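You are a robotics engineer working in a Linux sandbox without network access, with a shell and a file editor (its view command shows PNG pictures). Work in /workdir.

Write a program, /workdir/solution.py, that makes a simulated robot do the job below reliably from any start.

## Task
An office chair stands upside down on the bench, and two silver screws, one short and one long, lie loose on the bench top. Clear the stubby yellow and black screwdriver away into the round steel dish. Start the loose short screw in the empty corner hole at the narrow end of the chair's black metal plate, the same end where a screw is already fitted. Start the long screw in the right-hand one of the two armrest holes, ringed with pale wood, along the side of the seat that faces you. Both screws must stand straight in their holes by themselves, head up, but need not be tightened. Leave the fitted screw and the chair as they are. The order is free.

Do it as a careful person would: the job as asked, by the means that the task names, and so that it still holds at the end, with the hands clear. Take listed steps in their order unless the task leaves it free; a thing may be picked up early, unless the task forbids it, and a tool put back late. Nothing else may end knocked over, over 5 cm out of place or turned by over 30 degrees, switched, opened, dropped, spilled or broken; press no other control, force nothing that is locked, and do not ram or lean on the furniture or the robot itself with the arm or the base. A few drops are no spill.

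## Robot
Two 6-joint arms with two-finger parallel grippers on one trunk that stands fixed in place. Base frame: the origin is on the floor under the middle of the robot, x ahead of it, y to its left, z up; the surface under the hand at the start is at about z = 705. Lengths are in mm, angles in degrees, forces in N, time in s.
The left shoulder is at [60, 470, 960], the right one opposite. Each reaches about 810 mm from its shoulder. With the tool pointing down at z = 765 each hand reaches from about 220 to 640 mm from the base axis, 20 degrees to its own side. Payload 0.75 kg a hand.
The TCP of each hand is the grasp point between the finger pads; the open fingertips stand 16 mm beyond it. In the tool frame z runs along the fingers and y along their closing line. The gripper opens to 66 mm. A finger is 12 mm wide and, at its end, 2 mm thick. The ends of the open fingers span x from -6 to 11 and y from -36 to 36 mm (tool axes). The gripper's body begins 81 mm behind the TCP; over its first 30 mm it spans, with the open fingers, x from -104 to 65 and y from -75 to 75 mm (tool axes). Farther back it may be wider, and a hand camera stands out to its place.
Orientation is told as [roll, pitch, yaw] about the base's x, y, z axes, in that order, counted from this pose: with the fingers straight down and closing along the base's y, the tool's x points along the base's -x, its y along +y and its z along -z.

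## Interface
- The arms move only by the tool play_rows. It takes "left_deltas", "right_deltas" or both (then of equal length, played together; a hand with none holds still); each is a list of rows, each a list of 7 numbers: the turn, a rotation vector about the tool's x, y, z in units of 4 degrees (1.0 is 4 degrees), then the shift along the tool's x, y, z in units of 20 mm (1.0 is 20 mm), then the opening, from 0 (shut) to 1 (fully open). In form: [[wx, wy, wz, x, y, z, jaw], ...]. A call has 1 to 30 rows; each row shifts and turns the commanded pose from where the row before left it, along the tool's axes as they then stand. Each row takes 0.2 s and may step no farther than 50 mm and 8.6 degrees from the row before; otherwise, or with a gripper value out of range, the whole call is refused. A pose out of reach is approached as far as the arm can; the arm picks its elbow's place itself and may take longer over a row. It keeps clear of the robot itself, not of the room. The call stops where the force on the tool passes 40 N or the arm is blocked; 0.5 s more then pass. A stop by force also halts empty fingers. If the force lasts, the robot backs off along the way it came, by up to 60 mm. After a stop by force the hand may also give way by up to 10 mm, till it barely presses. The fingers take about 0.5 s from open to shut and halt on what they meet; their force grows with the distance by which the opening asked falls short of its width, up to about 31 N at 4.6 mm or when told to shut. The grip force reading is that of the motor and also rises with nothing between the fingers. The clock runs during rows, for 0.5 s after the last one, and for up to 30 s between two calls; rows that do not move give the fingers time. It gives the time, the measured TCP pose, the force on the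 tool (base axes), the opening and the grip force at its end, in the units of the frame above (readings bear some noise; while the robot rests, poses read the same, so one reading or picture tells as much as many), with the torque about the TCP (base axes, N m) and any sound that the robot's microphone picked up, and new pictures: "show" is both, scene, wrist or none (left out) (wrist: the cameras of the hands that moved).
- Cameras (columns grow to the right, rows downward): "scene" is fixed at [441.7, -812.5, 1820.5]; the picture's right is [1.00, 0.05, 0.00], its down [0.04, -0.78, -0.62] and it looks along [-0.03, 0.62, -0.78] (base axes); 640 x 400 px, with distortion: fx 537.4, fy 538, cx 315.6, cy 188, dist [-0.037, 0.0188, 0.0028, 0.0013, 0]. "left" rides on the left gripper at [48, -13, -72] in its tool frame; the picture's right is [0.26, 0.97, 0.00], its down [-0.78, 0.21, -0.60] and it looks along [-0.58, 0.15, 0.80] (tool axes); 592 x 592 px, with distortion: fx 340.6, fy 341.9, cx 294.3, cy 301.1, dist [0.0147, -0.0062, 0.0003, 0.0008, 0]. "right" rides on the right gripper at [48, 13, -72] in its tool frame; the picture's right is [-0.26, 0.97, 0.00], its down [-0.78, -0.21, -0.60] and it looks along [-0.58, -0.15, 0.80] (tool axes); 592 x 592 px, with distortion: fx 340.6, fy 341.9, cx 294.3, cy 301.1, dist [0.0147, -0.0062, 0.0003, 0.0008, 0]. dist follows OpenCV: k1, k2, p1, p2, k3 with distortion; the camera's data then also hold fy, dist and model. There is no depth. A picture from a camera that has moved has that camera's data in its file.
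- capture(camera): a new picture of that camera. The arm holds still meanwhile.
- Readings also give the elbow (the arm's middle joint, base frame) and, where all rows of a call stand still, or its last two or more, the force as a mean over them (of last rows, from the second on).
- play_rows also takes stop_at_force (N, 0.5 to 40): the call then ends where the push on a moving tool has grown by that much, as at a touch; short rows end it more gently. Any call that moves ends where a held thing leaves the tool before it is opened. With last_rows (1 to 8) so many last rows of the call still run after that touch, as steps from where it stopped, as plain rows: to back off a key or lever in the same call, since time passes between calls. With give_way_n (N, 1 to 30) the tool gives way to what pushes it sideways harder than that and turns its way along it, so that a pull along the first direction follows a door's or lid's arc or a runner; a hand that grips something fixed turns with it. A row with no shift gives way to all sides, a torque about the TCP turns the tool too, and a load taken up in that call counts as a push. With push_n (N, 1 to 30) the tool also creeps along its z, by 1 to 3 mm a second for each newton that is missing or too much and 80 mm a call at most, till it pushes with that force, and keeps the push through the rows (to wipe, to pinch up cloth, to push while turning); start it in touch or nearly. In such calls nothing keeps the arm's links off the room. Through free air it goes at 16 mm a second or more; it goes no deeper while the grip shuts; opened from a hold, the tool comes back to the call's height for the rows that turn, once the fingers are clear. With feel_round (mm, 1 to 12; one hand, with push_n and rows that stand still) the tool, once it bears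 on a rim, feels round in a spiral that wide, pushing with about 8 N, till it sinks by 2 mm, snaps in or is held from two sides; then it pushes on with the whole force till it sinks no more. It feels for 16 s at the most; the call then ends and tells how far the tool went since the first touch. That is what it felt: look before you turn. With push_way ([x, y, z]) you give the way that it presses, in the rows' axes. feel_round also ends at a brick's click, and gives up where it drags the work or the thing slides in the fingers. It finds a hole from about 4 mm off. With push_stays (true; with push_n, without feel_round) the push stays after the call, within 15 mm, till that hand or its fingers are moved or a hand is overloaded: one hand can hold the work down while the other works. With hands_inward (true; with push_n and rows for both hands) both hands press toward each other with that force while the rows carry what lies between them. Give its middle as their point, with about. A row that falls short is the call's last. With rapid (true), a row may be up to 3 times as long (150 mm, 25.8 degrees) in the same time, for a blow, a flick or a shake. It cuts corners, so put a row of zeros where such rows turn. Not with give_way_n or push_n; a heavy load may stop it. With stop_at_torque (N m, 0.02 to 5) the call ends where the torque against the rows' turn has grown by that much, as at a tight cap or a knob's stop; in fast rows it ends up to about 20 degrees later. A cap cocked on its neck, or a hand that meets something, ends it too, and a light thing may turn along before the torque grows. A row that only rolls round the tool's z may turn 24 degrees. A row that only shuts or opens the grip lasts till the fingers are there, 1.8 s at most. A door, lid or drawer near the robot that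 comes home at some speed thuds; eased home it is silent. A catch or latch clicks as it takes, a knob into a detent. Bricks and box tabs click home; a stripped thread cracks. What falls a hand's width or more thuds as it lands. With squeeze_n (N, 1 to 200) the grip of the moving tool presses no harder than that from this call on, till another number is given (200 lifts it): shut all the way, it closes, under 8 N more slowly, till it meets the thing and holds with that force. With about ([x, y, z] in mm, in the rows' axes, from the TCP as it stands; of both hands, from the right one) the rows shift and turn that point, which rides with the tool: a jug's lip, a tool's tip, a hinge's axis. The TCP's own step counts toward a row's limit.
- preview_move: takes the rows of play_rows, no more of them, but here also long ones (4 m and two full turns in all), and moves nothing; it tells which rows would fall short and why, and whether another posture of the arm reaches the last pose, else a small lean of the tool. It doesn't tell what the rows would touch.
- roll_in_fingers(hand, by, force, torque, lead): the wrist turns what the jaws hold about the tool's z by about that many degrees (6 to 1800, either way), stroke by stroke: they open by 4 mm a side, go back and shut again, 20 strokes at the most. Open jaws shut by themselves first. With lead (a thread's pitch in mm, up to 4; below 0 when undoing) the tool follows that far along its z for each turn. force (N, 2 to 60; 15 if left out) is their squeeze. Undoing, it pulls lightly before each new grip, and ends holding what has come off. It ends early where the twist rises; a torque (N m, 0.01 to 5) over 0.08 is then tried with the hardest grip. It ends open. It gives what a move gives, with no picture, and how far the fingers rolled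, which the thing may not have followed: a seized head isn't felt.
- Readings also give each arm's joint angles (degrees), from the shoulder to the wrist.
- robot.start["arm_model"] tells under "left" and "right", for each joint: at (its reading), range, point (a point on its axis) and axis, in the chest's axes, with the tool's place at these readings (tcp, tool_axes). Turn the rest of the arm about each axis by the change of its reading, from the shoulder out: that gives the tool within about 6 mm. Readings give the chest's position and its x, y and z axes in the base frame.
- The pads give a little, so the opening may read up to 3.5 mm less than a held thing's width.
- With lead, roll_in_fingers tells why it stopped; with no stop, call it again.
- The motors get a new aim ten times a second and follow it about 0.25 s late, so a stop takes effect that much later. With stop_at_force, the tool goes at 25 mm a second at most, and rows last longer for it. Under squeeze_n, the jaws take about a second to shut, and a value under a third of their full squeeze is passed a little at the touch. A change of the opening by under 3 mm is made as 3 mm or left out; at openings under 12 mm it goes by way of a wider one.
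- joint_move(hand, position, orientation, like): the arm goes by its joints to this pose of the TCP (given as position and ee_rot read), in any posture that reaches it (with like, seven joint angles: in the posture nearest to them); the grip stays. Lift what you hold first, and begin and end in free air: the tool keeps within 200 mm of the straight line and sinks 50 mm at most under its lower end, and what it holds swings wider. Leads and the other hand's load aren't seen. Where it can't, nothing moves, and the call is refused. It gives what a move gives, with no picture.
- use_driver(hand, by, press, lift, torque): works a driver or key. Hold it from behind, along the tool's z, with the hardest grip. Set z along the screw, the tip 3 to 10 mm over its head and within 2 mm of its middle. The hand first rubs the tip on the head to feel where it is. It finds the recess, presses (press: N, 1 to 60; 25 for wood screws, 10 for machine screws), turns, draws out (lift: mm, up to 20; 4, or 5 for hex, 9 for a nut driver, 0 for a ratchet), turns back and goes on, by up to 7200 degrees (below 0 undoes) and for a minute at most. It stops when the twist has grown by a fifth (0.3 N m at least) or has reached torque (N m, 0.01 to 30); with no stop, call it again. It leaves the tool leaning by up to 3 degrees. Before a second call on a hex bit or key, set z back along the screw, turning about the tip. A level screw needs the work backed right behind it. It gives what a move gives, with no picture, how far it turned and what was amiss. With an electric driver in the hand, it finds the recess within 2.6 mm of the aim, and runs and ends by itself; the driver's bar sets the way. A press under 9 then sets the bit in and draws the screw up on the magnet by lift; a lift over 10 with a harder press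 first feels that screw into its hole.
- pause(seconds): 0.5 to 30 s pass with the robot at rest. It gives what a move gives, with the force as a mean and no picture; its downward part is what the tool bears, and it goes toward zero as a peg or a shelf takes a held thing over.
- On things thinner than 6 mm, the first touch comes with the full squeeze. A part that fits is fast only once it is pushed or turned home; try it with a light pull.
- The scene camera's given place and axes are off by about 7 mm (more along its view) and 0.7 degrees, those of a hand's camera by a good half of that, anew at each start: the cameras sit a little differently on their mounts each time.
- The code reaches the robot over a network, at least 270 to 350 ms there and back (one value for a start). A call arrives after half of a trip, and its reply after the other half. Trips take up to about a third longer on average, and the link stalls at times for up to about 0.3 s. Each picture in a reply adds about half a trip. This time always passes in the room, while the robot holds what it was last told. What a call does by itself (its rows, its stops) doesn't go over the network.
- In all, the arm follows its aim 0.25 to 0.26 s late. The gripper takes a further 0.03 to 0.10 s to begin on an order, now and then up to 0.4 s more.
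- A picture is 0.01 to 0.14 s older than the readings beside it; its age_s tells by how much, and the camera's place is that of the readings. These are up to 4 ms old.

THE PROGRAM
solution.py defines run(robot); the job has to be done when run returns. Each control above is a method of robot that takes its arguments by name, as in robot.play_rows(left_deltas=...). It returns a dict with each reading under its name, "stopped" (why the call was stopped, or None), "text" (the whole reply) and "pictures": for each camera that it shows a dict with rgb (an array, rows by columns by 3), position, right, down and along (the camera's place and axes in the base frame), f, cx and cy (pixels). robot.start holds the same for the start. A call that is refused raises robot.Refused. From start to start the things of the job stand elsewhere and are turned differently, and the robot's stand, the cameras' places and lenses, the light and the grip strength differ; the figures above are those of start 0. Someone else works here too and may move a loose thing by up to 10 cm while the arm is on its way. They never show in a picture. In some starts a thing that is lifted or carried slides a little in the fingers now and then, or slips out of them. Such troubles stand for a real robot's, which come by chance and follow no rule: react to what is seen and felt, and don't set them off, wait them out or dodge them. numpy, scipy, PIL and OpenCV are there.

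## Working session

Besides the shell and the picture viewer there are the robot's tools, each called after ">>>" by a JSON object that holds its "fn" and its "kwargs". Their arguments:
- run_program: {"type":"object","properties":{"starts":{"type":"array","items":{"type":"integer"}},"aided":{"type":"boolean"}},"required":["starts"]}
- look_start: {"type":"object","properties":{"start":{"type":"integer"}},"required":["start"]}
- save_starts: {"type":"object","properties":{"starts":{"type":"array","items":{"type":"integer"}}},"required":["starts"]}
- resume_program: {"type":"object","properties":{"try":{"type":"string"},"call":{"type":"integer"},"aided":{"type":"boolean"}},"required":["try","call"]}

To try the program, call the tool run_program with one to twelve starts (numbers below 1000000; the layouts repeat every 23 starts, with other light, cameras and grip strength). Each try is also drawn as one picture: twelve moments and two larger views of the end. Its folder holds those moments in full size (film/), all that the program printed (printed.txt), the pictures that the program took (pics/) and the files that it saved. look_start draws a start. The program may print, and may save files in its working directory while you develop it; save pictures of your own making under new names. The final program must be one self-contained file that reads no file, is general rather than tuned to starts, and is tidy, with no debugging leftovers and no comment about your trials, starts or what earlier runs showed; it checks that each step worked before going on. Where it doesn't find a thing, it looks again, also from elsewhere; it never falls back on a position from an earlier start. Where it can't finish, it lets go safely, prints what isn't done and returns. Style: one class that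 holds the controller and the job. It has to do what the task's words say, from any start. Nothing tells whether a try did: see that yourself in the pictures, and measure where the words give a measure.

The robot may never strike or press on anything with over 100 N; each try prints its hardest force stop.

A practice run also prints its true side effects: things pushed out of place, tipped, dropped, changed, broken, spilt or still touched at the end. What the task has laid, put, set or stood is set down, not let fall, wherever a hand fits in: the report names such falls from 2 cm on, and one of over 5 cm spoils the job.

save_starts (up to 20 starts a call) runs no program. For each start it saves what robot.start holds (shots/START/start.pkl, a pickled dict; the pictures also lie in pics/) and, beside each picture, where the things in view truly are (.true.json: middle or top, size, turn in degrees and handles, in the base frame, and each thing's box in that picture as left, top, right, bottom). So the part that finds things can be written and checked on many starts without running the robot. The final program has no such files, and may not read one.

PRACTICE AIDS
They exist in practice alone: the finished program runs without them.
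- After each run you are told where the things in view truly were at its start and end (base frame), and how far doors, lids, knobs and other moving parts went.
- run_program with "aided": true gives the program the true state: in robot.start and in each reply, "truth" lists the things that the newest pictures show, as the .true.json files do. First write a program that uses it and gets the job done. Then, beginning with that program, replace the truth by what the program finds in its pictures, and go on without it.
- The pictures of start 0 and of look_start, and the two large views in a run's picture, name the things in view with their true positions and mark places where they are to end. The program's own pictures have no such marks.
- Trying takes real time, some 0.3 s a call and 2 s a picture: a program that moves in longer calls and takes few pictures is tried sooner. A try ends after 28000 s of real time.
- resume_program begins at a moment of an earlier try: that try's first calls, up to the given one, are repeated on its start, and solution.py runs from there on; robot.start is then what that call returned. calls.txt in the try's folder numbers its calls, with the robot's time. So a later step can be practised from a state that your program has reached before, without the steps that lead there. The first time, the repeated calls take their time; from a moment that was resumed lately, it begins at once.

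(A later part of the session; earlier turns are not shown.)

```bash
cd /workdir; cat parts/50_find.py
```

```text
    # ------------------------------------------------------------------ finding things

    @staticmethod
    def lay_pattern(points, cues, turns):
        """Where and how turned a pattern scores highest; a cue is a map, spots of the pattern and their weights."""
        grain = points[1, 0, 0] - points[0, 0, 0]
        best = Record(score=-np.inf)
        for turn in turns:
            score = sum(weight * np.roll(cue, -np.round(about_z(turn)[:2, :2] @ spot[:2] / grain).astype(int), (0, 1))
                        for cue, spots, weights in cues for spot, weight in zip(spots, weights))
            if score.max() > best.score:
                best = Record(score=score.max(), heading=turn, axes=about_z(turn), place=points[peak(score)])
        return best

    def find_chair(self):
        """Lays the pattern of pale armrest holes, black parts and grey cloth on a map of the seat's level."""
        points, colour = self.mosaic(self.views, np.array([620, 0, self.bench + SEAT_THICKNESS]), 600, 3.)
        pale, shade = np.log(colour.min(2)), disc_mean(np.log(colour.mean(2)), 3)
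        wood = np.clip(disc_mean(pale, 3) - np.maximum(disc_mean(pale, 13, 8), -.3), 0, .6)
        chair = self.lay_pattern(points, [(wood, ARMREST_HOLES, [1.5, 2, .7, .4]),
                                          (np.clip(-shade, -.3, .5), BLACK_SPOTS, [.5] * 6),
                                          (.2 - np.clip(np.abs(shade - .1), .2, .8), CLOTH_SPOTS, [.7] * 5)], range(-70, 71))
        chair.rods = np.vstack([CHAIR_RODS] + [self.leg(turn) for turn in range(0, 360, 12)])
        chair.berth = LEG_BERTH
        return chair if chair.score > 2 else None

    @staticmethod
    def leg(turn):
        return np.c_[LEG_RODS[:, :3] @ about_z(turn).T, LEG_RODS[:, 3:6] @ about_z(turn).T, LEG_RODS[:, 6]]

    def find_legs(self):
        """Turns the five legs until they lie on the dark bars that the pictures show above the seat."""
        turns = np.arange(360)
        axis = LEG_RODS[0, :3] + np.linspace(.4, .95, 12)[:, None] * (LEG_RODS[0, 3:6] - LEG_RODS[0, :3])
        points = self.chair.place + axis @ (self.chair.axes @ about_z(turns)).swapaxes(1, 2)
        total, count = np.zeros(360), np.zeros(360)
        for view in self.views:
            sight = points - self.camera(view.hand, view.joints)[0]
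            across = 34 * unit(np.cross(sight, points[:, -1:] - points[:, :1]))
            spots = self.pixels(view, np.array([points, points + across, points - across]))
            seen = (sample(np.pad(self.free_sight(view, 8)[1:-1, 1:-1], 1), spots) > 0).all(0)
            on, above, below = sample(view.shade, spots)
            total += (seen * np.clip(np.minimum(above, below) - on, -.3, 1)).sum(1)
            count += seen.sum(1)
        scores = total.reshape(5, 72).sum(0) / (count.reshape(5, 72).sum(0) + 20)
        scores = ndimage.gaussian_filter1d(scores, 2, mode='wrap')
        return scores.argmax(), scores.max()

    def find_dish(self, views, clarity=.15):
        """The dish: the round edges of its bright rim and floor, each looked for at its own height."""
        distances = self.grid(np.zeros(3), DISH_RADIUS + 10, 2.)[..., :2]
        outward, distances = unit(distances + 1e-6), length(distances)
        scores = []
        for height, edges in (DISH_HEIGHT, ((DISH_RADIUS - 7, 1), (DISH_RADIUS - 1, -1))), (DISH_FLOOR, ((FLOOR_RADIUS, -1),)):
            points, colour = self.mosaic(views, np.array([380, 0, self.bench + height]), 480, 2.)
            slopes = np.stack(np.gradient(np.log(colour.mean(2))), axis=-1)
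            slopes *= (ndimage.minimum_filter((colour != 1).any(2), 3) / (length(slopes) + .06))[..., None]
            ring = sum(sign * np.exp(-((distances - radius) / 3) ** 2) for radius, sign in edges)
            scores.append(sum(cv2.filter2D(slopes[..., k], -1, ring * outward[..., k]) for k in (0, 1)) / np.abs(ring).sum())
        score = np.sqrt(np.prod(np.maximum(scores, 0), axis=0)) * (self.chair_distance(points) > DISH_RADIUS / 2)
        return [Record(name='dish', place=points[peak(score)] - DISH_FLOOR * UP, score=score.max())] * int(score.max() > clarity)

    def find_driver(self, views, near, reach):
        """The stubby screwdriver on a level top: a yellow belly between black collars and yellow rings, then bright steel."""
        points, colour = self.mosaic(views, near + 1.3 * HANDLE_RADIUS * UP, reach + 70, 1.5)
        red, green, blue = np.moveaxis(np.log(np.float32(colour)), 2, 0)
        yellow = np.clip(5 * (np.minimum(red, green) - blue - np.abs(red - green) / 2 - .3), 0, 1)
        yellow[~self.lies_at(points, near[2], 20)] = 0
        steel = np.clip(disc_mean(blue, 2) - disc_mean(blue, 8, 5), 0, .5) * (disc_mean(yellow, 25) > .01)
        belly = [(-5, -7), (-5, 7), (4, -7), (4, 7), (12, -4), (12, 4)]
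        rings = [(-27.5, -8), (-27.5, 0), (-27.5, 8), (30, -4), (30, 4)]
        plain = [(-19, -8), (-19, 0), (-19, 8), (0, -23), (0, 23), (20, -18), (20, 18), (42, 0), (42, -14), (42, 14), (-42, 0)]
        driver = self.lay_pattern(points, [(np.minimum(disc_mean(yellow, 3.5), .5), belly, [1] * 6),
                                           (np.minimum(disc_mean(yellow, 2), .15), rings, [2] * 5),
                                           (disc_mean(yellow, 1.5), plain, [-1] * 11),
                                           (steel, [(38, 0), (47, 0)], [.7, .7])], range(0, 360, 4))
        driver.place = np.r_[driver.place[:2], near[2]]
        return [Record(name='screwdriver', place=driver.place, heading=driver.heading, score=driver.score,
                       grip=driver.place + HANDLE_RADIUS * UP, bank=24., opening=54., width=31.)] * int(driver.score > 3)

    def find_bare_bench(self, near):
        """Points of the bench with room round them: it looks there as it does round a point that is known to be on it."""
        points, colour = self.mosaic(self.views, np.array([400, 0, self.bench]), 480, 6.)
        shade = cv2.GaussianBlur(np.log(colour), (0, 0), 1)
        shade -= np.median(shade[length(points - near) < 70], axis=0)
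        plain = (np.abs(shade.mean(2)) < .4) & (np.ptp(shade, axis=2) < .15) & (colour != 1).any(2)
        plain &= (self.chair_distance(points) > 0) & (points[..., 0] > SLAB_FRONT + 40)
        return points[ndimage.distance_transform_edt(plain, 6.) > 45]

    def climb(self, score, start, spread, rounds=7, count=500):
        """The numbers near a first guess that score highest, found by narrowing down on the best of random ones."""
        mean, scatter = np.array(start, float), np.diag(np.square(spread))
        for _ in range(rounds):
            guesses = self.random.multivariate_normal(mean, scatter, count)
            best = guesses[np.argsort(-score(guesses))[:count // 16]]
            mean, scatter = best.mean(0), np.cov(best.T) + scatter / 12
        return mean

    def outline_match(self, view, tips, axes, parts, blur):
        """How clearly a picture shows the outline of screws with these tips and axes.

        The parts are runs of outline points, each told by its distance from the tip, radius and angle round the
        axis. A point counts by the step across it, looked for at least blur mm to either side: a step in brightness
        or, on the bluish bench, in colour.
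        """
        picture = view.warmth if tips[..., 2].mean() < self.bench + SEAT_THICKNESS / 2 else view.shade
        sight = tips + 12 * axes - self.camera(view.hand, view.joints)[0]
        step = max(blur, 1.2 * length(sight).mean() / view.lens[0, 0])
        sight = unit(sight)
        across = unit(np.cross(axes, sight))
        upward = np.cross(sight, across)
        backward = np.cross(across, axes) * np.sign((axes * sight).sum(-1, keepdims=True))
        tips, axes, across, upward, backward = (v[:, None, None] for v in (tips, axes, across, upward, backward))
        along, radius, angle = np.moveaxis(parts[..., None], -2, 0)
        cosine, sine = np.cos(np.radians(angle)), np.sin(np.radians(angle))
        edge = tips + along * axes + radius * (cosine * across + sine * backward)
        spots, outer = self.pixels(view, np.array([edge, edge + step * (cosine * across - sine * upward)]))
        inside, outside, beyond = (sample(picture, spots + (outer - spots) * k) for k in (-1, 1, 2.5))
        steps = np.maximum(inside - outside, .7 * (outside - inside)) - .7 * np.abs(outside - beyond)
        return np.exp(np.log(np.clip(steps.mean(-1), -.02, .7) + .06).mean(-1)) - .06

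    @staticmethod
    def outline(size, shank, tip=True, head=True):
        """The parts of a screw's outline that can be seen: a stretch of the shank, and perhaps the two ends."""
        run = np.linspace(0, 1, 7)
        low, high = shank
        parts = [(low + (high - low) * (half + run) / 2, SHANK_RADIUS, side) for half in (0, 1) for side in (0, 180)]
        if tip:
            parts += [(0, SHANK_RADIUS - .4, first + 50 * run) for first in (40, 90)]
        if head:
            parts += [(size - 3, HEAD_RADIUS - .2, side + 90 * (run - .5)) for side in (0, 180)]
            parts += [(size - 1.3, HEAD_RADIUS - 1.2, -50 - 80 * run)]
        return np.array([np.stack(np.broadcast_arrays(*part, run)[:3], axis=-1) for part in parts])

    @staticmethod
    def lying(guesses, size):
        """Tips and axes of screws that lie on a level top, given the point under their middle and their heading."""
        slope = (HEAD_RADIUS - SHANK_RADIUS) / (size - 3)
        axes = unit(slope * UP - heading(guesses[..., 3]))
        return guesses[..., :3] + (SHANK_RADIUS + slope * size / 2) * UP - axes * size / 2, axes

    def lying_screw(self, name, place, direction, score=0.):
        size = SCREW_LENGTHS[name]
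        tip, axis = self.lying(np.r_[place, direction], size)
        return Record(name=name, place=place, heading=direction, score=score, tip=tip, axis=axis,
                      grip=tip + axis * (size - HEAD_HEIGHT / 2), bank=12., opening=30., width=11.3)

    def fit_lying_screw(self, name, views, near, spread=2.5, directions=(-180, 180)):
        """How a screw best fits the pictures round a point of a level top, with its heading within a range."""
        size = SCREW_LENGTHS[name]
        parts = self.outline(size, (1.5, size - 7))
        beyond = [self.outline(size, shank, tip=False, head=False) for shank in ((-9, -2), (size + 2, size + 9))]

        def score(guesses, blur, parts=parts):
            return np.mean([self.outline_match(view, *self.lying(guesses, size), parts, blur) for view in views], axis=0)

        rise = 1.5 if len(views) > 1 else .001
        rough = np.column_stack([near + self.random.normal(0, [spread, spread, rise], (3000, 3)), self.random.uniform(*directions, 3000)])
        first = rough[score(rough, 1.5).argmax()]
        fits = [self.climb(lambda guesses: score(guesses, 1.), first + [0, 0, 0, turn], [2, 2, rise, 8], 4, 300) for turn in (0, 180)]
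        fits = np.array([self.climb(lambda guesses: score(guesses, 0), fit, [.6, .6, rise / 2, 2], 4, 200) for fit in fits])
        scores = score(fits, 0) - .7 * np.max([score(fits, 0, end) for end in beyond], axis=0)
        return self.lying_screw(name, fits[scores.argmax(), :3], fits[scores.argmax(), 3], scores.max())

    def sight_head(self, name, view, mouth, axis):
        """The line of sight to the head of a screw that stands in a hole roughly along an axis; the eye is told from the hole."""
        size, depth = SCREW_LENGTHS[name], self.holes[name].depth
        parts = self.outline(size, (depth + 1.5, size - 7), tip=False)
        eye, middle = self.camera(view.hand, view.joints)[0], mouth + axis * (size / 2 - depth)
        across = unit(np.cross(axis, middle - eye))

        def moved(guesses):
            axes = unit(axis + np.tan(np.radians(guesses[..., 2:])) * across)
            return middle + guesses[..., :2] @ [across, axis] - axes * size / 2, axes

        rough = self.climb(lambda guesses: self.outline_match(view, *moved(guesses), parts, .8), np.zeros(3), [2, 2.5, 8], 4, 1000)
        fit = self.climb(lambda guesses: self.outline_match(view, *moved(guesses), parts, 0), rough, [.5, .7, 2], 5, 300)
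        tip, axis = moved(fit[None])
        return Record(eye=eye - mouth, way=unit(tip[0] + axis[0] * (size - HEAD_HEIGHT / 2) - eye),
                      normal=unit(np.cross(axis[0], tip[0] - eye)), score=self.outline_match(view, tip, axis, parts, 0)[0])

    def find_tip(self, views, tip, axis):
        """Where a held screw really ends, and how clearly, given roughly where it is in the last of some pictures.

        It is the patch of the tip's shape that is, in all of them, most unlike what they show on both sides of it.
        """
        sight = unit(tip - self.camera(views[-1].hand, views[-1].joints)[0])
        across = unit(np.cross(axis, sight))
        along, aside = np.arange(-90, 130)[:, None] / 10, np.arange(-65, 66) / 10
        spots = np.float32(self.pixels(views[-1], tip + along[..., None] * axis + aside[:, None] * across))
        strips = np.log([cv2.GaussianBlur(cv2.remap(view.rgb, spots, None, cv2.INTER_LINEAR) + 25., (0, 0), 2) for view in views])
        strips -= np.linspace(strips[:, :, :10].mean(2), strips[:, :, -10:].mean(2), len(aside), axis=2)
        unlike = np.hypot(strips.mean(-1), 4 * (strips[..., 0] - strips[..., 2])).min(0)
        unlike /= unlike + .4 * unlike[140:, 40:-40].mean() + .01
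        shank, rows = np.abs(aside[20:-20]) < SHANK_RADIUS, along[60:150]
        bulge = abs(sight @ axis) / length(np.cross(sight, axis)) * np.sqrt(np.maximum((SHANK_RADIUS - .5) ** 2 - aside[20:-20] ** 2, 0))
        inside = shank & (rows > -bulge)
        nearness = np.exp(-(ndimage.distance_transform_edt(inside) + ndimage.distance_transform_edt(~inside)) ** 2 / 150)
        weights = sum(share * nearness * part / (nearness * part).sum() for share, part in ((1, inside), (-.5, ~shank), (-.5, shank & ~inside)))
        score = cv2.matchTemplate(np.float32(unlike), np.float32(weights), cv2.TM_CCORR)
        row, column = peak(score)
        return tip + along[30 + row] * axis + aside[45 + column] * across, score.max()

    def sees(self, view, point, room=10.):
        spots = self.pixels(view, point + room * np.array([[1, 0, 0], [-1, 0, 0], [0, 1, 0], [0, -1, 0], [0, 0, 0]]))
        return sample(np.pad(self.free_sight(view, 3)[1:-1, 1:-1], 1), spots).all()

    def find_screws(self, views, near, reach):
        """The screws that lie on a level top."""
        points, colour = self.mosaic(views, near + 4 * UP, reach + 35, 1.5)
        shade = np.log(colour.mean(2))
        detail = np.abs(cv2.GaussianBlur(shade, (0, 0), .7) - cv2.GaussianBlur(shade, (0, 0), 3))
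        glint = disc_mean(detail, 9) / (disc_mean(detail, 22, 14) + .015)
        glint[~self.lies_at(points, near[2], 8) | (points[..., 0] < SLAB_FRONT + 10) | (length(points - near) > 1.4 * reach)] = 0
        glint[ndimage.distance_transform_edt(disc_mean(colour[..., 0] - 2 * colour[..., 2], 2) < 0, 1.5) < 20] = 0
        for top, radius in self.obstacles.values():
            glint[length((points - top)[..., :2]) < radius + 15] = 0
        screws = []
        for _ in range(2 + int(reach // 80)):
            if glint.max() <= 0:
                break
            spot = points[peak(glint)]
            glint[length(points - spot) < 25] = 0
            close = sorted((view for view in views if self.sees(view, spot)),
                           key=lambda view: length(self.camera(view.hand, view.joints)[0] - spot))[:4]
            if close:
                best = max((self.fit_lying_screw(name, close, spot - 4 * UP) for name in SCREW_LENGTHS), key=lambda fit: fit.score)
                screws += [best] * int(best.score > .12 and self.is_silver(close, np.linspace(best.tip, best.grip, 12)))
        return screws

    def is_silver(self, views, points):
        red, _, blue = np.mean([sample(np.float32(view.rgb[..., k]), self.pixels(view, points)) for view in views for k in range(3)],
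                               axis=1).reshape(-1, 3).mean(0)
        return red > 75 and abs(np.log((red + 10) / (blue + 10))) < .2

    def level_under(self, points, margin=0.):
        """The level of the seat or of the bench, whichever lies under these points; the seat counts as wider by the margin."""
        return self.bench + SEAT_THICKNESS * (self.chair_distance(points * [1, 1, 0] + (self.bench + 10) * UP) < margin)

    def lies_at(self, points, level, margin):
        return np.abs(self.level_under(points, margin) - level) < SEAT_THICKNESS / 2

    def find(self, name, views, near, reach):
        """What looks like the named thing in these pictures, on the bench or the seat round a point, the clearest first."""
        if name == 'dish':
            return self.find_dish(views)
        finder = self.find_driver if name == 'screwdriver' else self.find_screws
        found = [thing for level in (self.bench, self.bench + SEAT_THICKNESS) for thing in finder(views, np.r_[near[:2], level], reach)]
        return sorted((thing for thing in found if thing.name == name), key=lambda thing: -thing.score / (1 + length(thing.place - near) / 200))

    def nut_scores(self, picture, spots):
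        """How well the edges round each point of a map follow the two circles of a nut in the wood."""
        shades = np.log(cv2.GaussianBlur(picture, (0, 0), 1) + 25)
        down, across = np.gradient(np.dstack([shades.mean(2), 1.5 * (shades[..., 0] - shades[..., 2])]), HOLE_GRAIN, axis=(0, 1))
        edges = ((down + 1j * across) ** 2).sum(-1) / ((down ** 2 + across ** 2).sum(-1) + .01)
        rings = sum(np.exp(-((length(spots) - radius) / .3) ** 2) for radius in (BORE_RADIUS, NUT_RADIUS))
        rings = rings / rings.sum() * np.exp(2j * np.radians(bearing(spots)))
        return cv2.filter2D(edges.real, -1, rings.real) + cv2.filter2D(edges.imag, -1, rings.imag)

    def slot_scores(self, picture, spots, view, near):
        """How well the shades round each point of a map are accounted for by a dark-walled slot with a nut under it."""
        sight = near - self.camera(view.hand, view.joints)[0]
        under = spots - PLATE_THICKNESS * sight[:2] / sight[2]
        top, bottom = (length(np.maximum(np.abs(u @ self.chair.axes[:2, :2]) - [0, SLOT_STRETCH], 0)) - SLOT_RADIUS
                       for u in (spots, under))
        window, inside = top < 3, (top < 0) & (bottom < 0)
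        regions = [(top < -.4) & ~inside, np.abs(top) < .4] + [inside & (length(under) < radius) for radius in (99, NUT_RADIUS, BORE_RADIUS)]
        blur = np.exp(-.8 * length(spots @ (self.pixels(view, near + np.eye(3)[:2]) - self.pixels(view, near))) ** 2)
        layers = [np.ones(window.shape), spots[..., 0], spots[..., 1]]
        layers += [cv2.filter2D(np.float64(region), -1, blur / blur.sum()) for region in regions if region.sum() > 20]
        basis, mixing = np.linalg.qr(np.array(layers)[:, window].T)
        kernels = np.zeros((len(layers), *window.shape))
        kernels[:, window] = basis.T
        shades = np.log(np.float64(picture) + 25)
        shares = np.array([cv2.filter2D(shades, -1, kernel) for kernel in kernels])
        total = cv2.filter2D((shades ** 2).sum(-1), -1, np.float64(window)) - (shares[:3] ** 2).sum((0, -1))
        dark_wall = np.tensordot(np.linalg.pinv(mixing)[3], shares.sum(-1), 1) < 0
        return dark_wall * (shares[3:] ** 2).sum((0, -1)) / (total + .005 * window.sum())

    def find_hole(self, name, view, near, reach):
        """The line of sight to a screw's hole, and its place on the level of the point near it; None if it isn't seen."""
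        spots, points = self.grid(np.zeros(3), 11, HOLE_GRAIN)[..., :2], self.grid(near, reach + 11, HOLE_GRAIN)
        picture, seen = self.from_above(view, near, reach + 11, HOLE_GRAIN)
        score = self.nut_scores(picture, spots) / .38 if name == 'long screw' else self.slot_scores(picture, spots, view, near) / .5
        score *= (length(points - near) < reach) & ndimage.minimum_filter(seen, int(14 / HOLE_GRAIN))
        eye, place = self.camera(view.hand, view.joints)[0], points[peak(score)]
        return Record(eye=eye, way=unit(place - eye), place=place, score=score.max()) if score.max() > 1 else None

    @staticmethod
    def crossing(sights):
        """The point nearest to some lines of sight, and by how much the worst of them misses it."""
        across = np.array([np.eye(3) - np.outer(sight.way, sight.way) for sight in sights])
        eyes = np.array([sight.eye for sight in sights])
        point = np.linalg.lstsq(across.sum(0), np.einsum('nij,nj->i', across, eyes))[0]
        return point, length(np.einsum('nij,nj->ni', across, point - eyes)).max()
```

```bash
cd /workdir; cat parts/60_steps.py
```

```text
    # ------------------------------------------------------------------ looking round

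    def look_round(self, outlooks):
        """Pictures from both hands, drawn back over the slab."""
        return [self.remember(self.photograph(hand)) for hand in sorted(HANDS, key=self.is_parked)
                for outlook in outlooks if self.travel(hand, self.drawn_back(hand, *outlook))]

    def look_at(self, hands, target, elevation=80., azimuth=None, distance=85.):
        """A picture of a point from as near the wished side, height and distance as one of the hands can get, or None."""
        azimuths, tilts, rolls, distances = combinations(range(0, 360, 12), range(0, 90, 10), (0, 45, 90, 180, -90, -45),
                                                         (85, 120, 170, 230))
        axes = leaning(azimuths, tilts, rolls)
        places = target - axes[..., 2] * distances[:, None]
        options = []
        for hand in hands:
            sight = target - places - axes @ self.arms[hand].camera_place
            wish = leaning(bearing(sight) if azimuth is None else azimuth, 90 - elevation)[..., 2]
            hidden = np.min([self.chair_distance(target - unit(sight) * back) for back in (30, 60, 100, 150)], axis=0) < 3
            cost = 5 * length(unit(sight) - wish) + np.abs(distances - distance) / 60 + np.abs(rolls) / 360 + 10 * hidden
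            options.append(self.choose(hand, places, axes, cost + self.is_parked(hand) / 2, 0))
        for option in sorted(filter(None, options), key=lambda option: option.cost):
            if self.travel(option.hand, option.entry):
                return self.photograph(option.hand)
        return None

    def survey(self):
        """Draws both hands back, calibrates them on the room, and finds the chair with its legs."""
        for hand in HANDS:
            self.remember(self.view_from(hand, self.robot.start['pictures'][hand]))
            self.line_to(hand, np.r_[140, self.pose(hand)[0][1:]])
        for hand in HANDS:
            self.park(hand)
        for outlooks in OUTLOOKS, MORE_OUTLOOKS:
            self.look_round(outlooks)
            self.calibrate()
            self.chair = self.find_chair()
            if self.chair:
                break
        else:
            raise RuntimeError('the chair was not found')
        for hand in HANDS:
            toward = bearing(self.chair.place - [190, -self.arms[hand].sign * 210, 0]) * self.arms[hand].sign
            if self.travel(hand, self.drawn_back(hand, (190, 210, 1000), toward, 62)):
                self.remember(self.photograph(hand))
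        turn, score = self.find_legs()
        if score > .05:
            self.chair.rods = np.vstack([CHAIR_RODS] + [self.leg(turn + 72 * k) for k in range(5)])
        self.last_seen = dict.fromkeys(('dish', 'screwdriver', *SCREW_LENGTHS), (self.chair.place * [.5, .5, 0] + self.bench * UP))
        for dish in self.find_dish(self.views):
            self.note_dish(dish)
        things = self.find('screwdriver', self.views, self.on_chair(np.array([-100, 0, 0])), 250)
        things += self.find_screws(self.views, np.array([420, 0, self.bench]), 450)
        for thing in sorted(things, key=lambda thing: thing.score):
            self.last_seen[thing.name] = thing.place
        self.bare_bench = self.find_bare_bench(self.last_seen['long screw'])

    def note_dish(self, dish):
        self.last_seen['dish'] = dish.place
        self.obstacles['dish'] = dish.place + (DISH_FLOOR + 2 * HANDLE_RADIUS) * UP, DISH_RADIUS

    def on_chair(self, spot):
        return self.chair.place + spot @ self.chair.axes.T

    def locate(self, name):
        """Finds a loose thing by a close look: where it was last seen, or else where a new look round suggests."""
        near = self.last_seen[name]
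        for outlooks in None, OUTLOOKS, MORE_OUTLOOKS:
            guesses = [thing.place for thing in self.find(name, self.look_round(outlooks), near, 320)] if outlooks else [near]
            for guess, elevation in product(guesses[:3], (80, 55)):
                view = self.look_at(HANDS, guess, elevation, distance=200 if name == 'dish' else 85)
                found = self.find(name, [view], guess, 130) if view else []
                if found:
                    self.last_seen[name] = found[0].place
                    return found[0]
        raise RuntimeError(f'the {name} was not found')

    def locate_hole(self, name):
        """Finds a screw's hole where the lines of sight of three low looks from different sides cross.

        The looks are kept, each with the place that it gives for the hole, to see the screw from there later.
        """
        near = self.on_chair(HOLES[name])
        sights = []
        for elevation, azimuth in product((35, 50), (-55, 0, 55, 30, -30, -80, 80)):
            view = self.look_at(HANDS, near + 10 * UP, elevation, self.chair.heading + azimuth)
            sight = view and self.find_hole(name, view, near, 25)
            if not sight:
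                continue
            sight.hand, sight.posture = view.hand, self.joints(view.hand)
            for first, second in zip(*np.triu_indices(len(sights), 1)):
                looks = [sights[first], sights[second], sight]
                place, miss = self.crossing(looks)
                spread = np.linalg.svd(unit([look.way[:2] for look in looks]))[1][1]
                if miss < 4 and spread > .7 and abs(place[2] - near[2]) < LEVEL_DOUBT:
                    for look in looks:
                        look.place = look.eye + look.way * ((place - look.eye) @ look.way)
                    return Record(place=place, looks=looks, depth=BORE_DEPTH + HOLES[name][2], stood=None)
            sights.append(sight)
        raise RuntimeError(f'the hole for the {name} was not found')

    # ------------------------------------------------------------------ moving what lies on a top

    @staticmethod
    def grasp_axes(direction, pitch, bank, roll):
        """Tool axes that close across a lying thing, leaning along it by the pitch and sideways by the bank."""
        return about_z(direction) @ about_x(bank) @ leaning(0., pitch, roll)

    @staticmethod
    def fingertip_level(places, axes, opening):
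        return places[..., 2] + axes[..., 2, :] @ FINGER_END - np.abs(axes[..., 2, :2]) @ [6, opening / 2 + 2]

    def grasp_places(self, middle, axes, level, opening):
        """Where the TCP has to be for the pads to take a thing round this middle, with the fingertips just on the top."""
        places = middle - 4 * axes[..., 2] + (2 * axes[..., 2:, 0] - FINGER_END[0]) * axes[..., 0]
        return places + axes[..., 2] * (np.maximum(level - self.fingertip_level(places, axes, opening), 0) / axes[..., 2, 2])[..., None]

    def plan_transfer(self, thing, spots, directions, cost):
        """The hand and poses that best take a lying thing and lay it down with its grip at one of the spots.

        Where there is little room, the fingers lean farther and close askew, which turns the thing into line.
        """
        banks = np.linspace(-thing.bank, thing.bank, 7)
        index, end_banks = combinations(range(len(spots)), banks)
        index, plans = index.astype(int), []
        for berth, most_pitch, most_skew, stretch in (LEG_BERTH, 36, 0, 1), (LEG_BERTH / 2, 48, 20, 1), (0, 60, 30, 1), (0, 60, 50, 2):
            self.chair.berth = min(self.chair.berth, berth)
            skews, first_banks = combinations(range(-most_skew, most_skew + 1, 10), stretch * banks)
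            for hand, pitch, roll in product(HANDS, range(-most_pitch, most_pitch + 1, 12), (0, 180)):
                axes = self.grasp_axes(thing.heading + skews, pitch, first_banks, roll)
                places = self.grasp_places(thing.grip, axes, thing.place[2], thing.opening)
                take = self.choose(hand, places, axes, (np.abs(first_banks) + np.abs(skews)) / 6 + abs(pitch) / 15)
                if take:
                    axes = self.grasp_axes(directions[index], pitch, end_banks, roll)
                    places = spots[index] - axes @ ((thing.grip - take.place) @ take.axes)
                    leave = self.choose(hand, places, axes, cost[index] + np.abs(end_banks) / 6)
                    plans += [(take, leave)] if leave else []
            if plans:
                return min(plans, key=lambda plan: plan[0].cost + plan[1].cost)
        raise RuntimeError(f'no hand can move the {thing.name}')

    def see_again(self, hand, thing, level):
        """A lying thing as a picture from just above it shows it on a top at this level; None if it lies otherwise now.

        The screwdriver's pattern can't be made out from low down; there its grip will tell.
        """
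        view = self.photograph(hand)
        eye = self.camera(hand, view.joints)[0]
        near = eye + (thing.place - eye) * (eye[2] - level) / (eye[2] - thing.place[2])
        if thing.name in SCREW_LENGTHS:
            found = [self.fit_lying_screw(thing.name, [view], near, 6., thing.heading + np.array([-15, 15]))]
        else:
            found = self.find_driver([view], near, 20) if unit(eye - near)[2] > .82 else [thing]
        return next((new for new in found if new.score > .08 and abs(wrap(new.heading - thing.heading)) < 20
                     and length(new.place - near) < 25), None)

    def straddle(self, thing, take):
        """Sets the open fingertips down on both sides of a lying thing; returns the thing as last seen, or None.

        The touch tells the true level of the top. A screw is looked at again from there, and the fingers are set anew if they are off.
        """
        hand, direction = take.hand, thing.heading
        self.line_to(hand, take.place + 40 * UP, take.axes)
        level = thing.place[2]
        for touches in range(6):
            thing = self.see_again(hand, thing, level)
            if thing is None:
                return None
            axes = about_z(thing.heading - direction) @ take.axes
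            place = self.grasp_places(thing.grip, axes, level, thing.opening)
            if touches and (np.abs((place - self.pose(hand)[0]) @ axes) < [2, 1.3, 3]).all():
                return thing
            if touches:
                self.lift(hand, 8)
            rest = self.come_down(hand, place, axes, 4 if touches else LEVEL_DOUBT, leeway=.7)
            if rest is None or rest[2] > place[2] + LEVEL_DOUBT + 3:
                return None
            if thing.name not in SCREW_LENGTHS:
                return thing
            level = self.fingertip_level(*self.pose(hand), thing.opening)
        return None

    def pick_up(self, thing, take):
        """Grips and lifts a lying thing; returns how it is held, or None."""
        hand = take.hand
        if self.travel(hand, take.entry):
            self.set_jaws(hand, thing.opening)
            seen = self.straddle(thing, take)
            place, axes = self.pose(hand)
            if seen and abs(self.set_jaws(hand, 0) / thing.width - 1) < .2:
                self.taken_from = Record(hand=hand, place=place, axes=axes, thing=seen,
                                         entry=self.joints_for(hand, place + RISE * UP, axes))
                self.lift(hand, RISE)
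                return self.hold_of(seen, place, axes) if self.still_held() else None
            self.set_jaws(hand, thing.opening)
            self.withdraw(hand)
        self.note_setback(take)
        return None

    @staticmethod
    def hold_of(thing, place, axes):
        """A thing's grip in the tool's axes, and a screw's tip and axis, once the pads have centred it."""
        hold = Record(name=thing.name, grip=(thing.grip - place) @ axes * [1, 0, 1], measured=False)
        if thing.name in SCREW_LENGTHS:
            hold.axis = unit(thing.axis @ axes * [1, 0, 1])
            hold.tip = hold.grip - hold.axis * (SCREW_LENGTHS[thing.name] - HEAD_HEIGHT / 2)
        return hold

    def still_held(self):
        """Whether the fingers still have what they took; if not, it is to be looked for under the hand."""
        hand, thing = self.taken_from.hand, self.taken_from.thing
        self.play(hand, [self.still_row(hand)] * 2)
        if self.width(hand) > .25 * thing.width:
            return True
        place = self.pose(hand)[0]
        self.last_seen[thing.name] = np.r_[place[:2], self.level_under(place)]
        self.withdraw(hand)
        return False

    def carry(self, goal):
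        """Takes the held thing to the posture above a pose; tells whether it got there, and lays it back if it can't."""
        for _ in range(3):
            arrived = self.travel(goal.hand, goal.entry)
            if not self.still_held():
                return False
            if arrived:
                return True
        self.note_setback(goal)
        self.put_back()
        return False

    def lay_down(self, leave, thing):
        """Lowers the held thing till it lies, farther from the slab if the hand is held up, and lets go of it."""
        for shift in 0, 15, 30:
            rest = self.come_down(leave.hand, leave.place + [shift, 0, 0], leave.axes, LEVEL_DOUBT, leeway=2.)
            if rest is not None and rest[2] < leave.place[2] + LEVEL_DOUBT:
                break
            self.note_setback(leave)
            self.lift(leave.hand, 20)
        place, axes = self.pose(leave.hand)
        self.last_seen[thing.name] = np.r_[place[:2], self.level_under(place)]
        self.set_jaws(leave.hand, thing.width + 14)
        self.withdraw(leave.hand)

    def put_back(self):
        """Lays what is held where it was taken from or, if the way there is barred, on what is under the hand."""
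        leave = self.taken_from
        if not self.travel(leave.hand, leave.entry):
            place, axes = self.pose(leave.hand)
            leave = Record(hand=leave.hand, place=np.r_[place[:2], self.level_under(place) + 16], axes=axes,
                           entry=self.joints(leave.hand), thing=leave.thing)
        self.lay_down(leave, leave.thing)

    def withdraw(self, hand):
        """Lifts the empty hand clear and opens it."""
        self.taken_from = None
        place = self.pose(hand)[0]
        self.lift(hand, max(self.level_under(place, 20) + RISE + 20 - place[2], 0))
        self.set_jaws(hand, FULL_OPENING)

    def clear_driver(self):
        """Lays the stubby screwdriver in the middle of the dish, and sees that it lies there."""
        self.obstacles.pop('dish', None)
        for _ in range(8):
            dish, driver = self.locate('dish'), self.locate('screwdriver')
            if length((driver.place + BELLY * heading(driver.heading) - dish.place)[:2]) < DISH_RADIUS / 2:
                return
            directions = np.arange(0., 360, 15)
            spots = dish.place + (DISH_FLOOR + HANDLE_RADIUS) * UP - .8 * BELLY * heading(directions)
            take, leave = self.plan_transfer(driver, spots, directions, np.zeros(len(spots)))
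            if self.pick_up(driver, take) and self.carry(leave):
                found = self.find_dish([self.photograph(leave.hand)], .07)
                if found and length(found[0].place - dish.place) < 15:
                    leave.place = leave.place + found[0].place - dish.place
                    self.lay_down(leave, driver)
                else:
                    self.put_back()
        raise RuntimeError('it would not stay in the dish')
```

```bash
cd /workdir; cat parts/70_screws.py
```

```text
    # ------------------------------------------------------------------ starting the screws

    @staticmethod
    def upright(axes, hold):
        """The nearest tool axes with which the held screw stands head up."""
        return rotation(np.degrees(np.cross(axes @ hold.axis, UP))) @ axes

    def slanted_grasps(self, screw, grips, directions):
        """The poses that take a screw by its head with the shank standing out ahead of the fingers, in the camera's sight."""
        axes = self.grasp_axes(directions, SLANT, 0., 180.)
        return self.grasp_places(grips, axes, grips[..., 2] - (screw.grip - screw.place)[2], screw.opening), axes

    def plan_insertions(self, name):
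        """For each hand that can set a screw in its hole, the best pose, with the hold that a slanted grasp gives.

        If a leg of the chair is in the way of both, the berth that the legs are given is narrowed.
        """
        hole, screw = self.holes[name], self.lying_screw(name, np.zeros(3), 0.)
        hold = self.hold_of(screw, *self.slanted_grasps(screw, screw.grip, 0.))
        azimuths = np.arange(-120., 121, 2)
        axes = self.upright(leaning(azimuths, 85 - SLANT), hold)
        places = hole.place - hole.depth * UP - axes @ hold.tip
        for self.chair.berth in LEG_BERTH, LEG_BERTH / 2, 0.:
            plans = [self.choose(hand, places, axes, np.abs(azimuths - bearing(hole.place - arm.shoulder)) / 30, 60.)
                     for hand, arm in self.arms.items()]
            plans = sorted(filter(None, plans), key=lambda plan: plan.cost)
            for plan in plans:
                plan.grip, plan.berth = hold.grip, self.chair.berth
            if plans:
                return [plan for plan in plans if plan.cost < plans[0].cost + 3]
        raise RuntimeError('no hand reaches its hole')

    def lay_handy(self, screw, plans):
        """Lays a screw on bare bench or cloth, turned so that a hand which reaches its hole can take it at a slant.

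        If no hand gets it to such a place, it is laid where one of those hands can at least take it over.
        """
        spots = np.vstack([self.random.permutation(self.bare_bench)[:400], self.on_chair(HANDY_SPOTS)])
        for name, place in self.last_seen.items():
            spots = spots[length(spots - place) > {'dish': DISH_RADIUS + 45, screw.name: 0}.get(name, 65)]
        index, directions = combinations(range(len(spots)), range(0, 360, 15))
        floors = spots[index.astype(int)]
        grips = floors + (screw.grip - screw.place)[2] * UP
        slanted = [self.slanted_grasps(screw, grips, directions + turn) for turn in (-10, 10)]
        straight = self.grasp_axes(directions, 0., 0., 0.)
        cost = np.min([plan.cost + np.minimum(np.max([self.rate(plan.hand, *grasps, RISE) for grasps in slanted], axis=0),
                                              self.rate(plan.hand, floors + 16 * UP, straight, RISE) + 12) for plan in plans], axis=0)
        good = np.isfinite(cost)
        take, leave = self.plan_transfer(screw, grips[good], directions[good], (cost + length(grips - screw.grip) / 200)[good])
        if self.pick_up(screw, take) and self.carry(leave):
            self.lay_down(leave, screw)

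    def take_screw(self, name):
        """Takes a lying screw at a slant, if need be after laying it handier, and carries it to its hole.

        Returns the plan for that hand and the hold, which is None if the screw isn't there.
        """
        plans = self.plan_insertions(name)
        for _ in range(3):
            self.note_dish(self.locate('dish'))
            screw = self.locate(name)
            for plan in plans:
                take = self.choose(plan.hand, *self.slanted_grasps(screw, screw.grip[None], np.array([screw.heading])), np.zeros(1))
                if take and take.cost < 4:
                    hold = self.pick_up(screw, take)
                    return plan, hold if hold and self.carry(plan) else None
            self.lay_handy(screw, plans)
        return None, None

    def hover(self, plan, hold, spot):
        """Brings the screw down upright till its tip is at a spot; returns a picture from there, or None if it isn't seen.

        The pictures on the way tell how it sits in the fingers. At first its angle is known from how it was taken,
        but not how far it stands out; later its head stays where it is, but each touch may swing it.
        """
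        hand, reach, views = plan.hand, SCREW_LENGTHS[hold.name] - HEAD_HEIGHT / 2, []
        axes = self.upright(plan.axes, hold)
        for rise in 18, 9, 0:
            self.line_to(hand, spot + rise * UP - axes @ hold.tip, axes, step=10)
            views.append(self.photograph(hand))
        place, axes = self.pose(hand)
        tip = place + axes @ hold.tip
        for _ in range(2):
            tip, clarity = self.find_tip(views, tip, axes @ hold.axis)
        if clarity < .23:
            return None
        tip, eye = (np.array([tip, self.camera(hand, views[-1].joints)[0]]) - place) @ axes
        if not hold.measured:
            hold.grip = (tip + hold.axis * reach) * [1, 0, 1]
        sight = unit(tip - eye)
        nearest = eye + sight * ((hold.grip - eye) @ sight)
        hold.tip = nearest + sight * np.sqrt(max(reach ** 2 - length(nearest - hold.grip) ** 2, 0))
        hold.axis, hold.measured = unit(hold.grip - hold.tip), True
        return views[-1]

    def set_in(self, plan, hold):
        """Brings the held screw's tip into its hole; tells whether it is there.

        The tip first touches down beside the hole, which tells how far along the line of sight the hole is. Then it
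        is set lightly on that place, and on places round it, till it sinks.
        """
        hand, hole = plan.hand, self.holes[hold.name]
        ways = about_z(bearing(plan.axes[:, 2]))
        first_axis, aims = hold.axis, list(AIMS)
        for _ in range(len(AIMS) + 6):
            view = aims and self.hover(plan, hold, hole.place + ways @ [2, 0, 8 if aims[0] else 14])
            if not (self.still_held() and view and hold.axis @ first_axis > np.cos(np.radians(MOST_SWING))):
                return False
            sight = self.find_hole(hold.name, view, hole.place, 4 if aims[0] else 10)
            if not sight or length(rotation_vector(self.upright(plan.axes, hold) @ self.pose(hand)[1].T)) > MOST_SLOPE:
                continue
            if aims[0]:
                hole.place = sight.place
                mouth = hole.place + ways @ [*aims.pop(0), -HOLES[hold.name][2]]
                tip = self.sink(hand, mouth, 2.2, hold.tip, .3, FINE_STEP, 3.)
                if tip is not None and tip[2] < mouth[2] - 2 and length((tip - mouth)[:2]) < 3:
                    return True
                on_top = tip is not None and .8 < tip[2] - sight.place[2] < 7
            else:
                beside = sight.place + self.chair.axes @ [12, 0, 0]
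                tip = self.come_down(hand, beside, self.upright(plan.axes, hold), 6, hold.tip, 3., FINE_STEP)
                on_top = tip is not None and abs(tip[2] - sight.place[2]) < 7
                if on_top and tip[2] > sight.place[2] - 5.5:
                    aims.pop(0)
            if on_top:
                hole.place = sight.place + sight.way * (tip[2] - sight.place[2]) / sight.way[2]
            self.nudge(hand, 6 * UP, hold.tip)
        return False

    def draw_head(self, hand, hold, goal, ways):
        """Brings a held screw's head over a point by small steps, along the given level directions only."""
        for _ in range(5):
            miss = ways @ (goal - self.where(hand, hold.grip)) @ ways
            if length(miss) < .3 * len(ways):
                return
            self.nudge(hand, miss * min(.8, 1 / length(miss)), hold.grip)
            self.play(hand, [self.still_row(hand)])

    def let_go(self, plan, hold):
        """Lets go of a screw that hangs in its hole.

        As it hardly balances on its tip, it is left resting in the corner of the hole that is nearest to the shoulder:
        it is drawn to the side while it still hangs, and back, which also lowers it, with the grip eased.
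        """
        hand, hole = plan.hand, self.holes[hold.name]
        hole.stood = hole.stood or Record(plan=plan, place=hole.place, taken_from=self.taken_from)
        walls = self.chair.heading + BORE_TURN
        corner = heading(walls + 45 + 90 * ((bearing(self.arms[hand].shoulder - hole.place) - walls) // 90))
        goal = hole.place + corner * SCREW_LENGTHS[hold.name] * np.radians(REST_LEAN)
        ways = heading(bearing(plan.axes[:, 2]) + np.array([90, 0]))
        self.draw_head(hand, hold, goal, ways[:1])
        for squeeze in 14, 8, 4:
            self.set_jaws(hand, 0, squeeze)
        self.draw_head(hand, hold, goal, ways)
        self.sink(hand, goal + (SCREW_LENGTHS[hold.name] - HEAD_HEIGHT / 2 - hole.depth + .6) * UP, 0, hold.grip, .5, FINE_STEP)
        self.set_jaws(hand, 26, 4)
        self.lift(hand, 30)
        self.withdraw(hand)
        self.last_seen[hold.name] = hole.place
        self.obstacles[hold.name] = hole.place + (SCREW_LENGTHS[hold.name] - hole.depth) * UP, 2 * HEAD_RADIUS

    def inspect(self, name):
        """The axis of the screw that stands in this hole, or None; the looks that found the hole show where its head is."""
        hole, axis = self.holes[name], UP
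        height = SCREW_LENGTHS[name] - HEAD_HEIGHT / 2 - hole.depth
        looks = sorted(hole.looks, key=lambda look: self.is_parked(look.hand))
        views = [(self.photograph(look.hand), look.place) for look in looks if self.travel(look.hand, look.posture)]
        for count in range(4):
            sights = [self.sight_head(name, view, mouth, axis) for view, mouth in views]
            sights = [sight for sight in sights if sight.score > .08]
            if len(sights) < 2:
                return None
            heads = [sight.eye + sight.way * (height - sight.eye[2]) / sight.way[2] for sight in sights]
            axis = unit(np.mean(heads, axis=0) + (hole.depth - BORE_DEPTH / 2) * UP)
            head, miss = self.crossing(sights)
            if count and miss < 2 and abs(head[2] - height) < 3:
                normals = np.array([sight.normal for sight in sights])
                return unit(axis + np.r_[np.linalg.solve(normals.T[:2] @ normals[:, :2] + 2 * np.eye(2), -normals.T[:2] @ normals @ axis), 0])
        return None

    def take_out(self, name, axis):
        """Takes a leaning screw by its head and lifts it out of its hole; returns the plan for that hand and the hold."""
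        hole, reach = self.holes[name], SCREW_LENGTHS[name] - HEAD_HEIGHT / 2
        stood, plan, hand = hole.stood, hole.stood.plan, hole.stood.plan.hand
        hole.place, self.chair.berth, across = stood.place, plan.berth, plan.axes[:, 1]
        axis = unit(axis - across * (axis @ across))
        axes = rotation(np.degrees(np.cross(UP, axis)) / 2) @ plan.axes
        head = hole.place + (2 - hole.depth) * UP + axis * (reach - 2)
        if not self.travel(hand, plan.entry):
            return None, None
        self.set_jaws(hand, 44)
        rest = self.come_down(hand, head + UP, axes, 0, plan.grip, .7, FINE_STEP)
        if rest is not None and length(rest - head) < 4:
            hold = self.hold_of(Record(name=name, grip=head, axis=rotation(DRAG * unit(np.cross(UP, axes[:, 2]))) @ axis), *self.pose(hand))
            self.set_jaws(hand, 0, 4)
            if abs(self.set_jaws(hand, 0) / stood.taken_from.thing.width - 1) < .2:
                self.taken_from = stood.taken_from
                self.nudge(hand, 10 * UP, plan.grip)
                self.lift(hand, 25)
                return plan, hold if self.still_held() else None
            self.set_jaws(hand, 0, 4)
            self.set_jaws(hand, 26, 4)
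        self.withdraw(hand)
        return None, None

    def start_screw(self, name):
        """Stands a screw in its hole, and sees that it stands straight there by itself."""
        if name not in self.holes:
            self.holes[name] = self.locate_hole(name)
        hole = self.holes[name]
        for _ in range(12):
            axis = hole.stood and self.inspect(name)
            if axis is not None and length(axis[:2]) < np.sin(np.radians(MOST_LEAN)):
                return
            if self.reply['clock'] > TIME_ALLOWED:
                break
            self.obstacles.pop(name, None)
            plan, hold = self.take_screw(name) if axis is None else self.take_out(name, axis)
            if hold and axis is None:
                hole.stood = None
            if hold and self.set_in(plan, hold):
                self.let_go(plan, hold)
            elif self.taken_from:
                hole.stood = None
                self.note_setback(plan)
                self.lift(plan.hand, RISE)
                self.put_back()
        raise RuntimeError('it would not stand straight in its hole')

    # ------------------------------------------------------------------ the job

    def attempt(self, step, *arguments):
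        """Runs a step; if it fails, lays down what the hand holds and returns the reason."""
        try:
            step(*arguments)
        except (RuntimeError, self.robot.Refused) as reason:
            if self.taken_from and step != self.put_back:
                self.attempt(self.put_back)
            return reason
        return None

    def work(self):
        """Does each part of the job, goes over them all till they are seen to hold with nothing touched, and parks the hands."""
        failure = self.attempt(self.survey)
        if failure:
            print(f'Nothing is done: {failure}.')
            return
        parts = {'The screwdriver is not in the dish': (self.clear_driver,)}
        parts.update({f'The {name} is not started': (self.start_screw, name) for name in SCREW_LENGTHS})
        for _ in range(6):
            self.touched = False
            failures = {undone: self.attempt(*part) for undone, part in parts.items()}
            if not self.touched:
                break
        for hand in HANDS:
            self.attempt(self.park, hand)
        print('\n'.join(f'{undone}: {failure}.' for undone, failure in failures.items() if failure) or 'The job is done.')


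def run(robot):
    ChairJob(robot).work()
```

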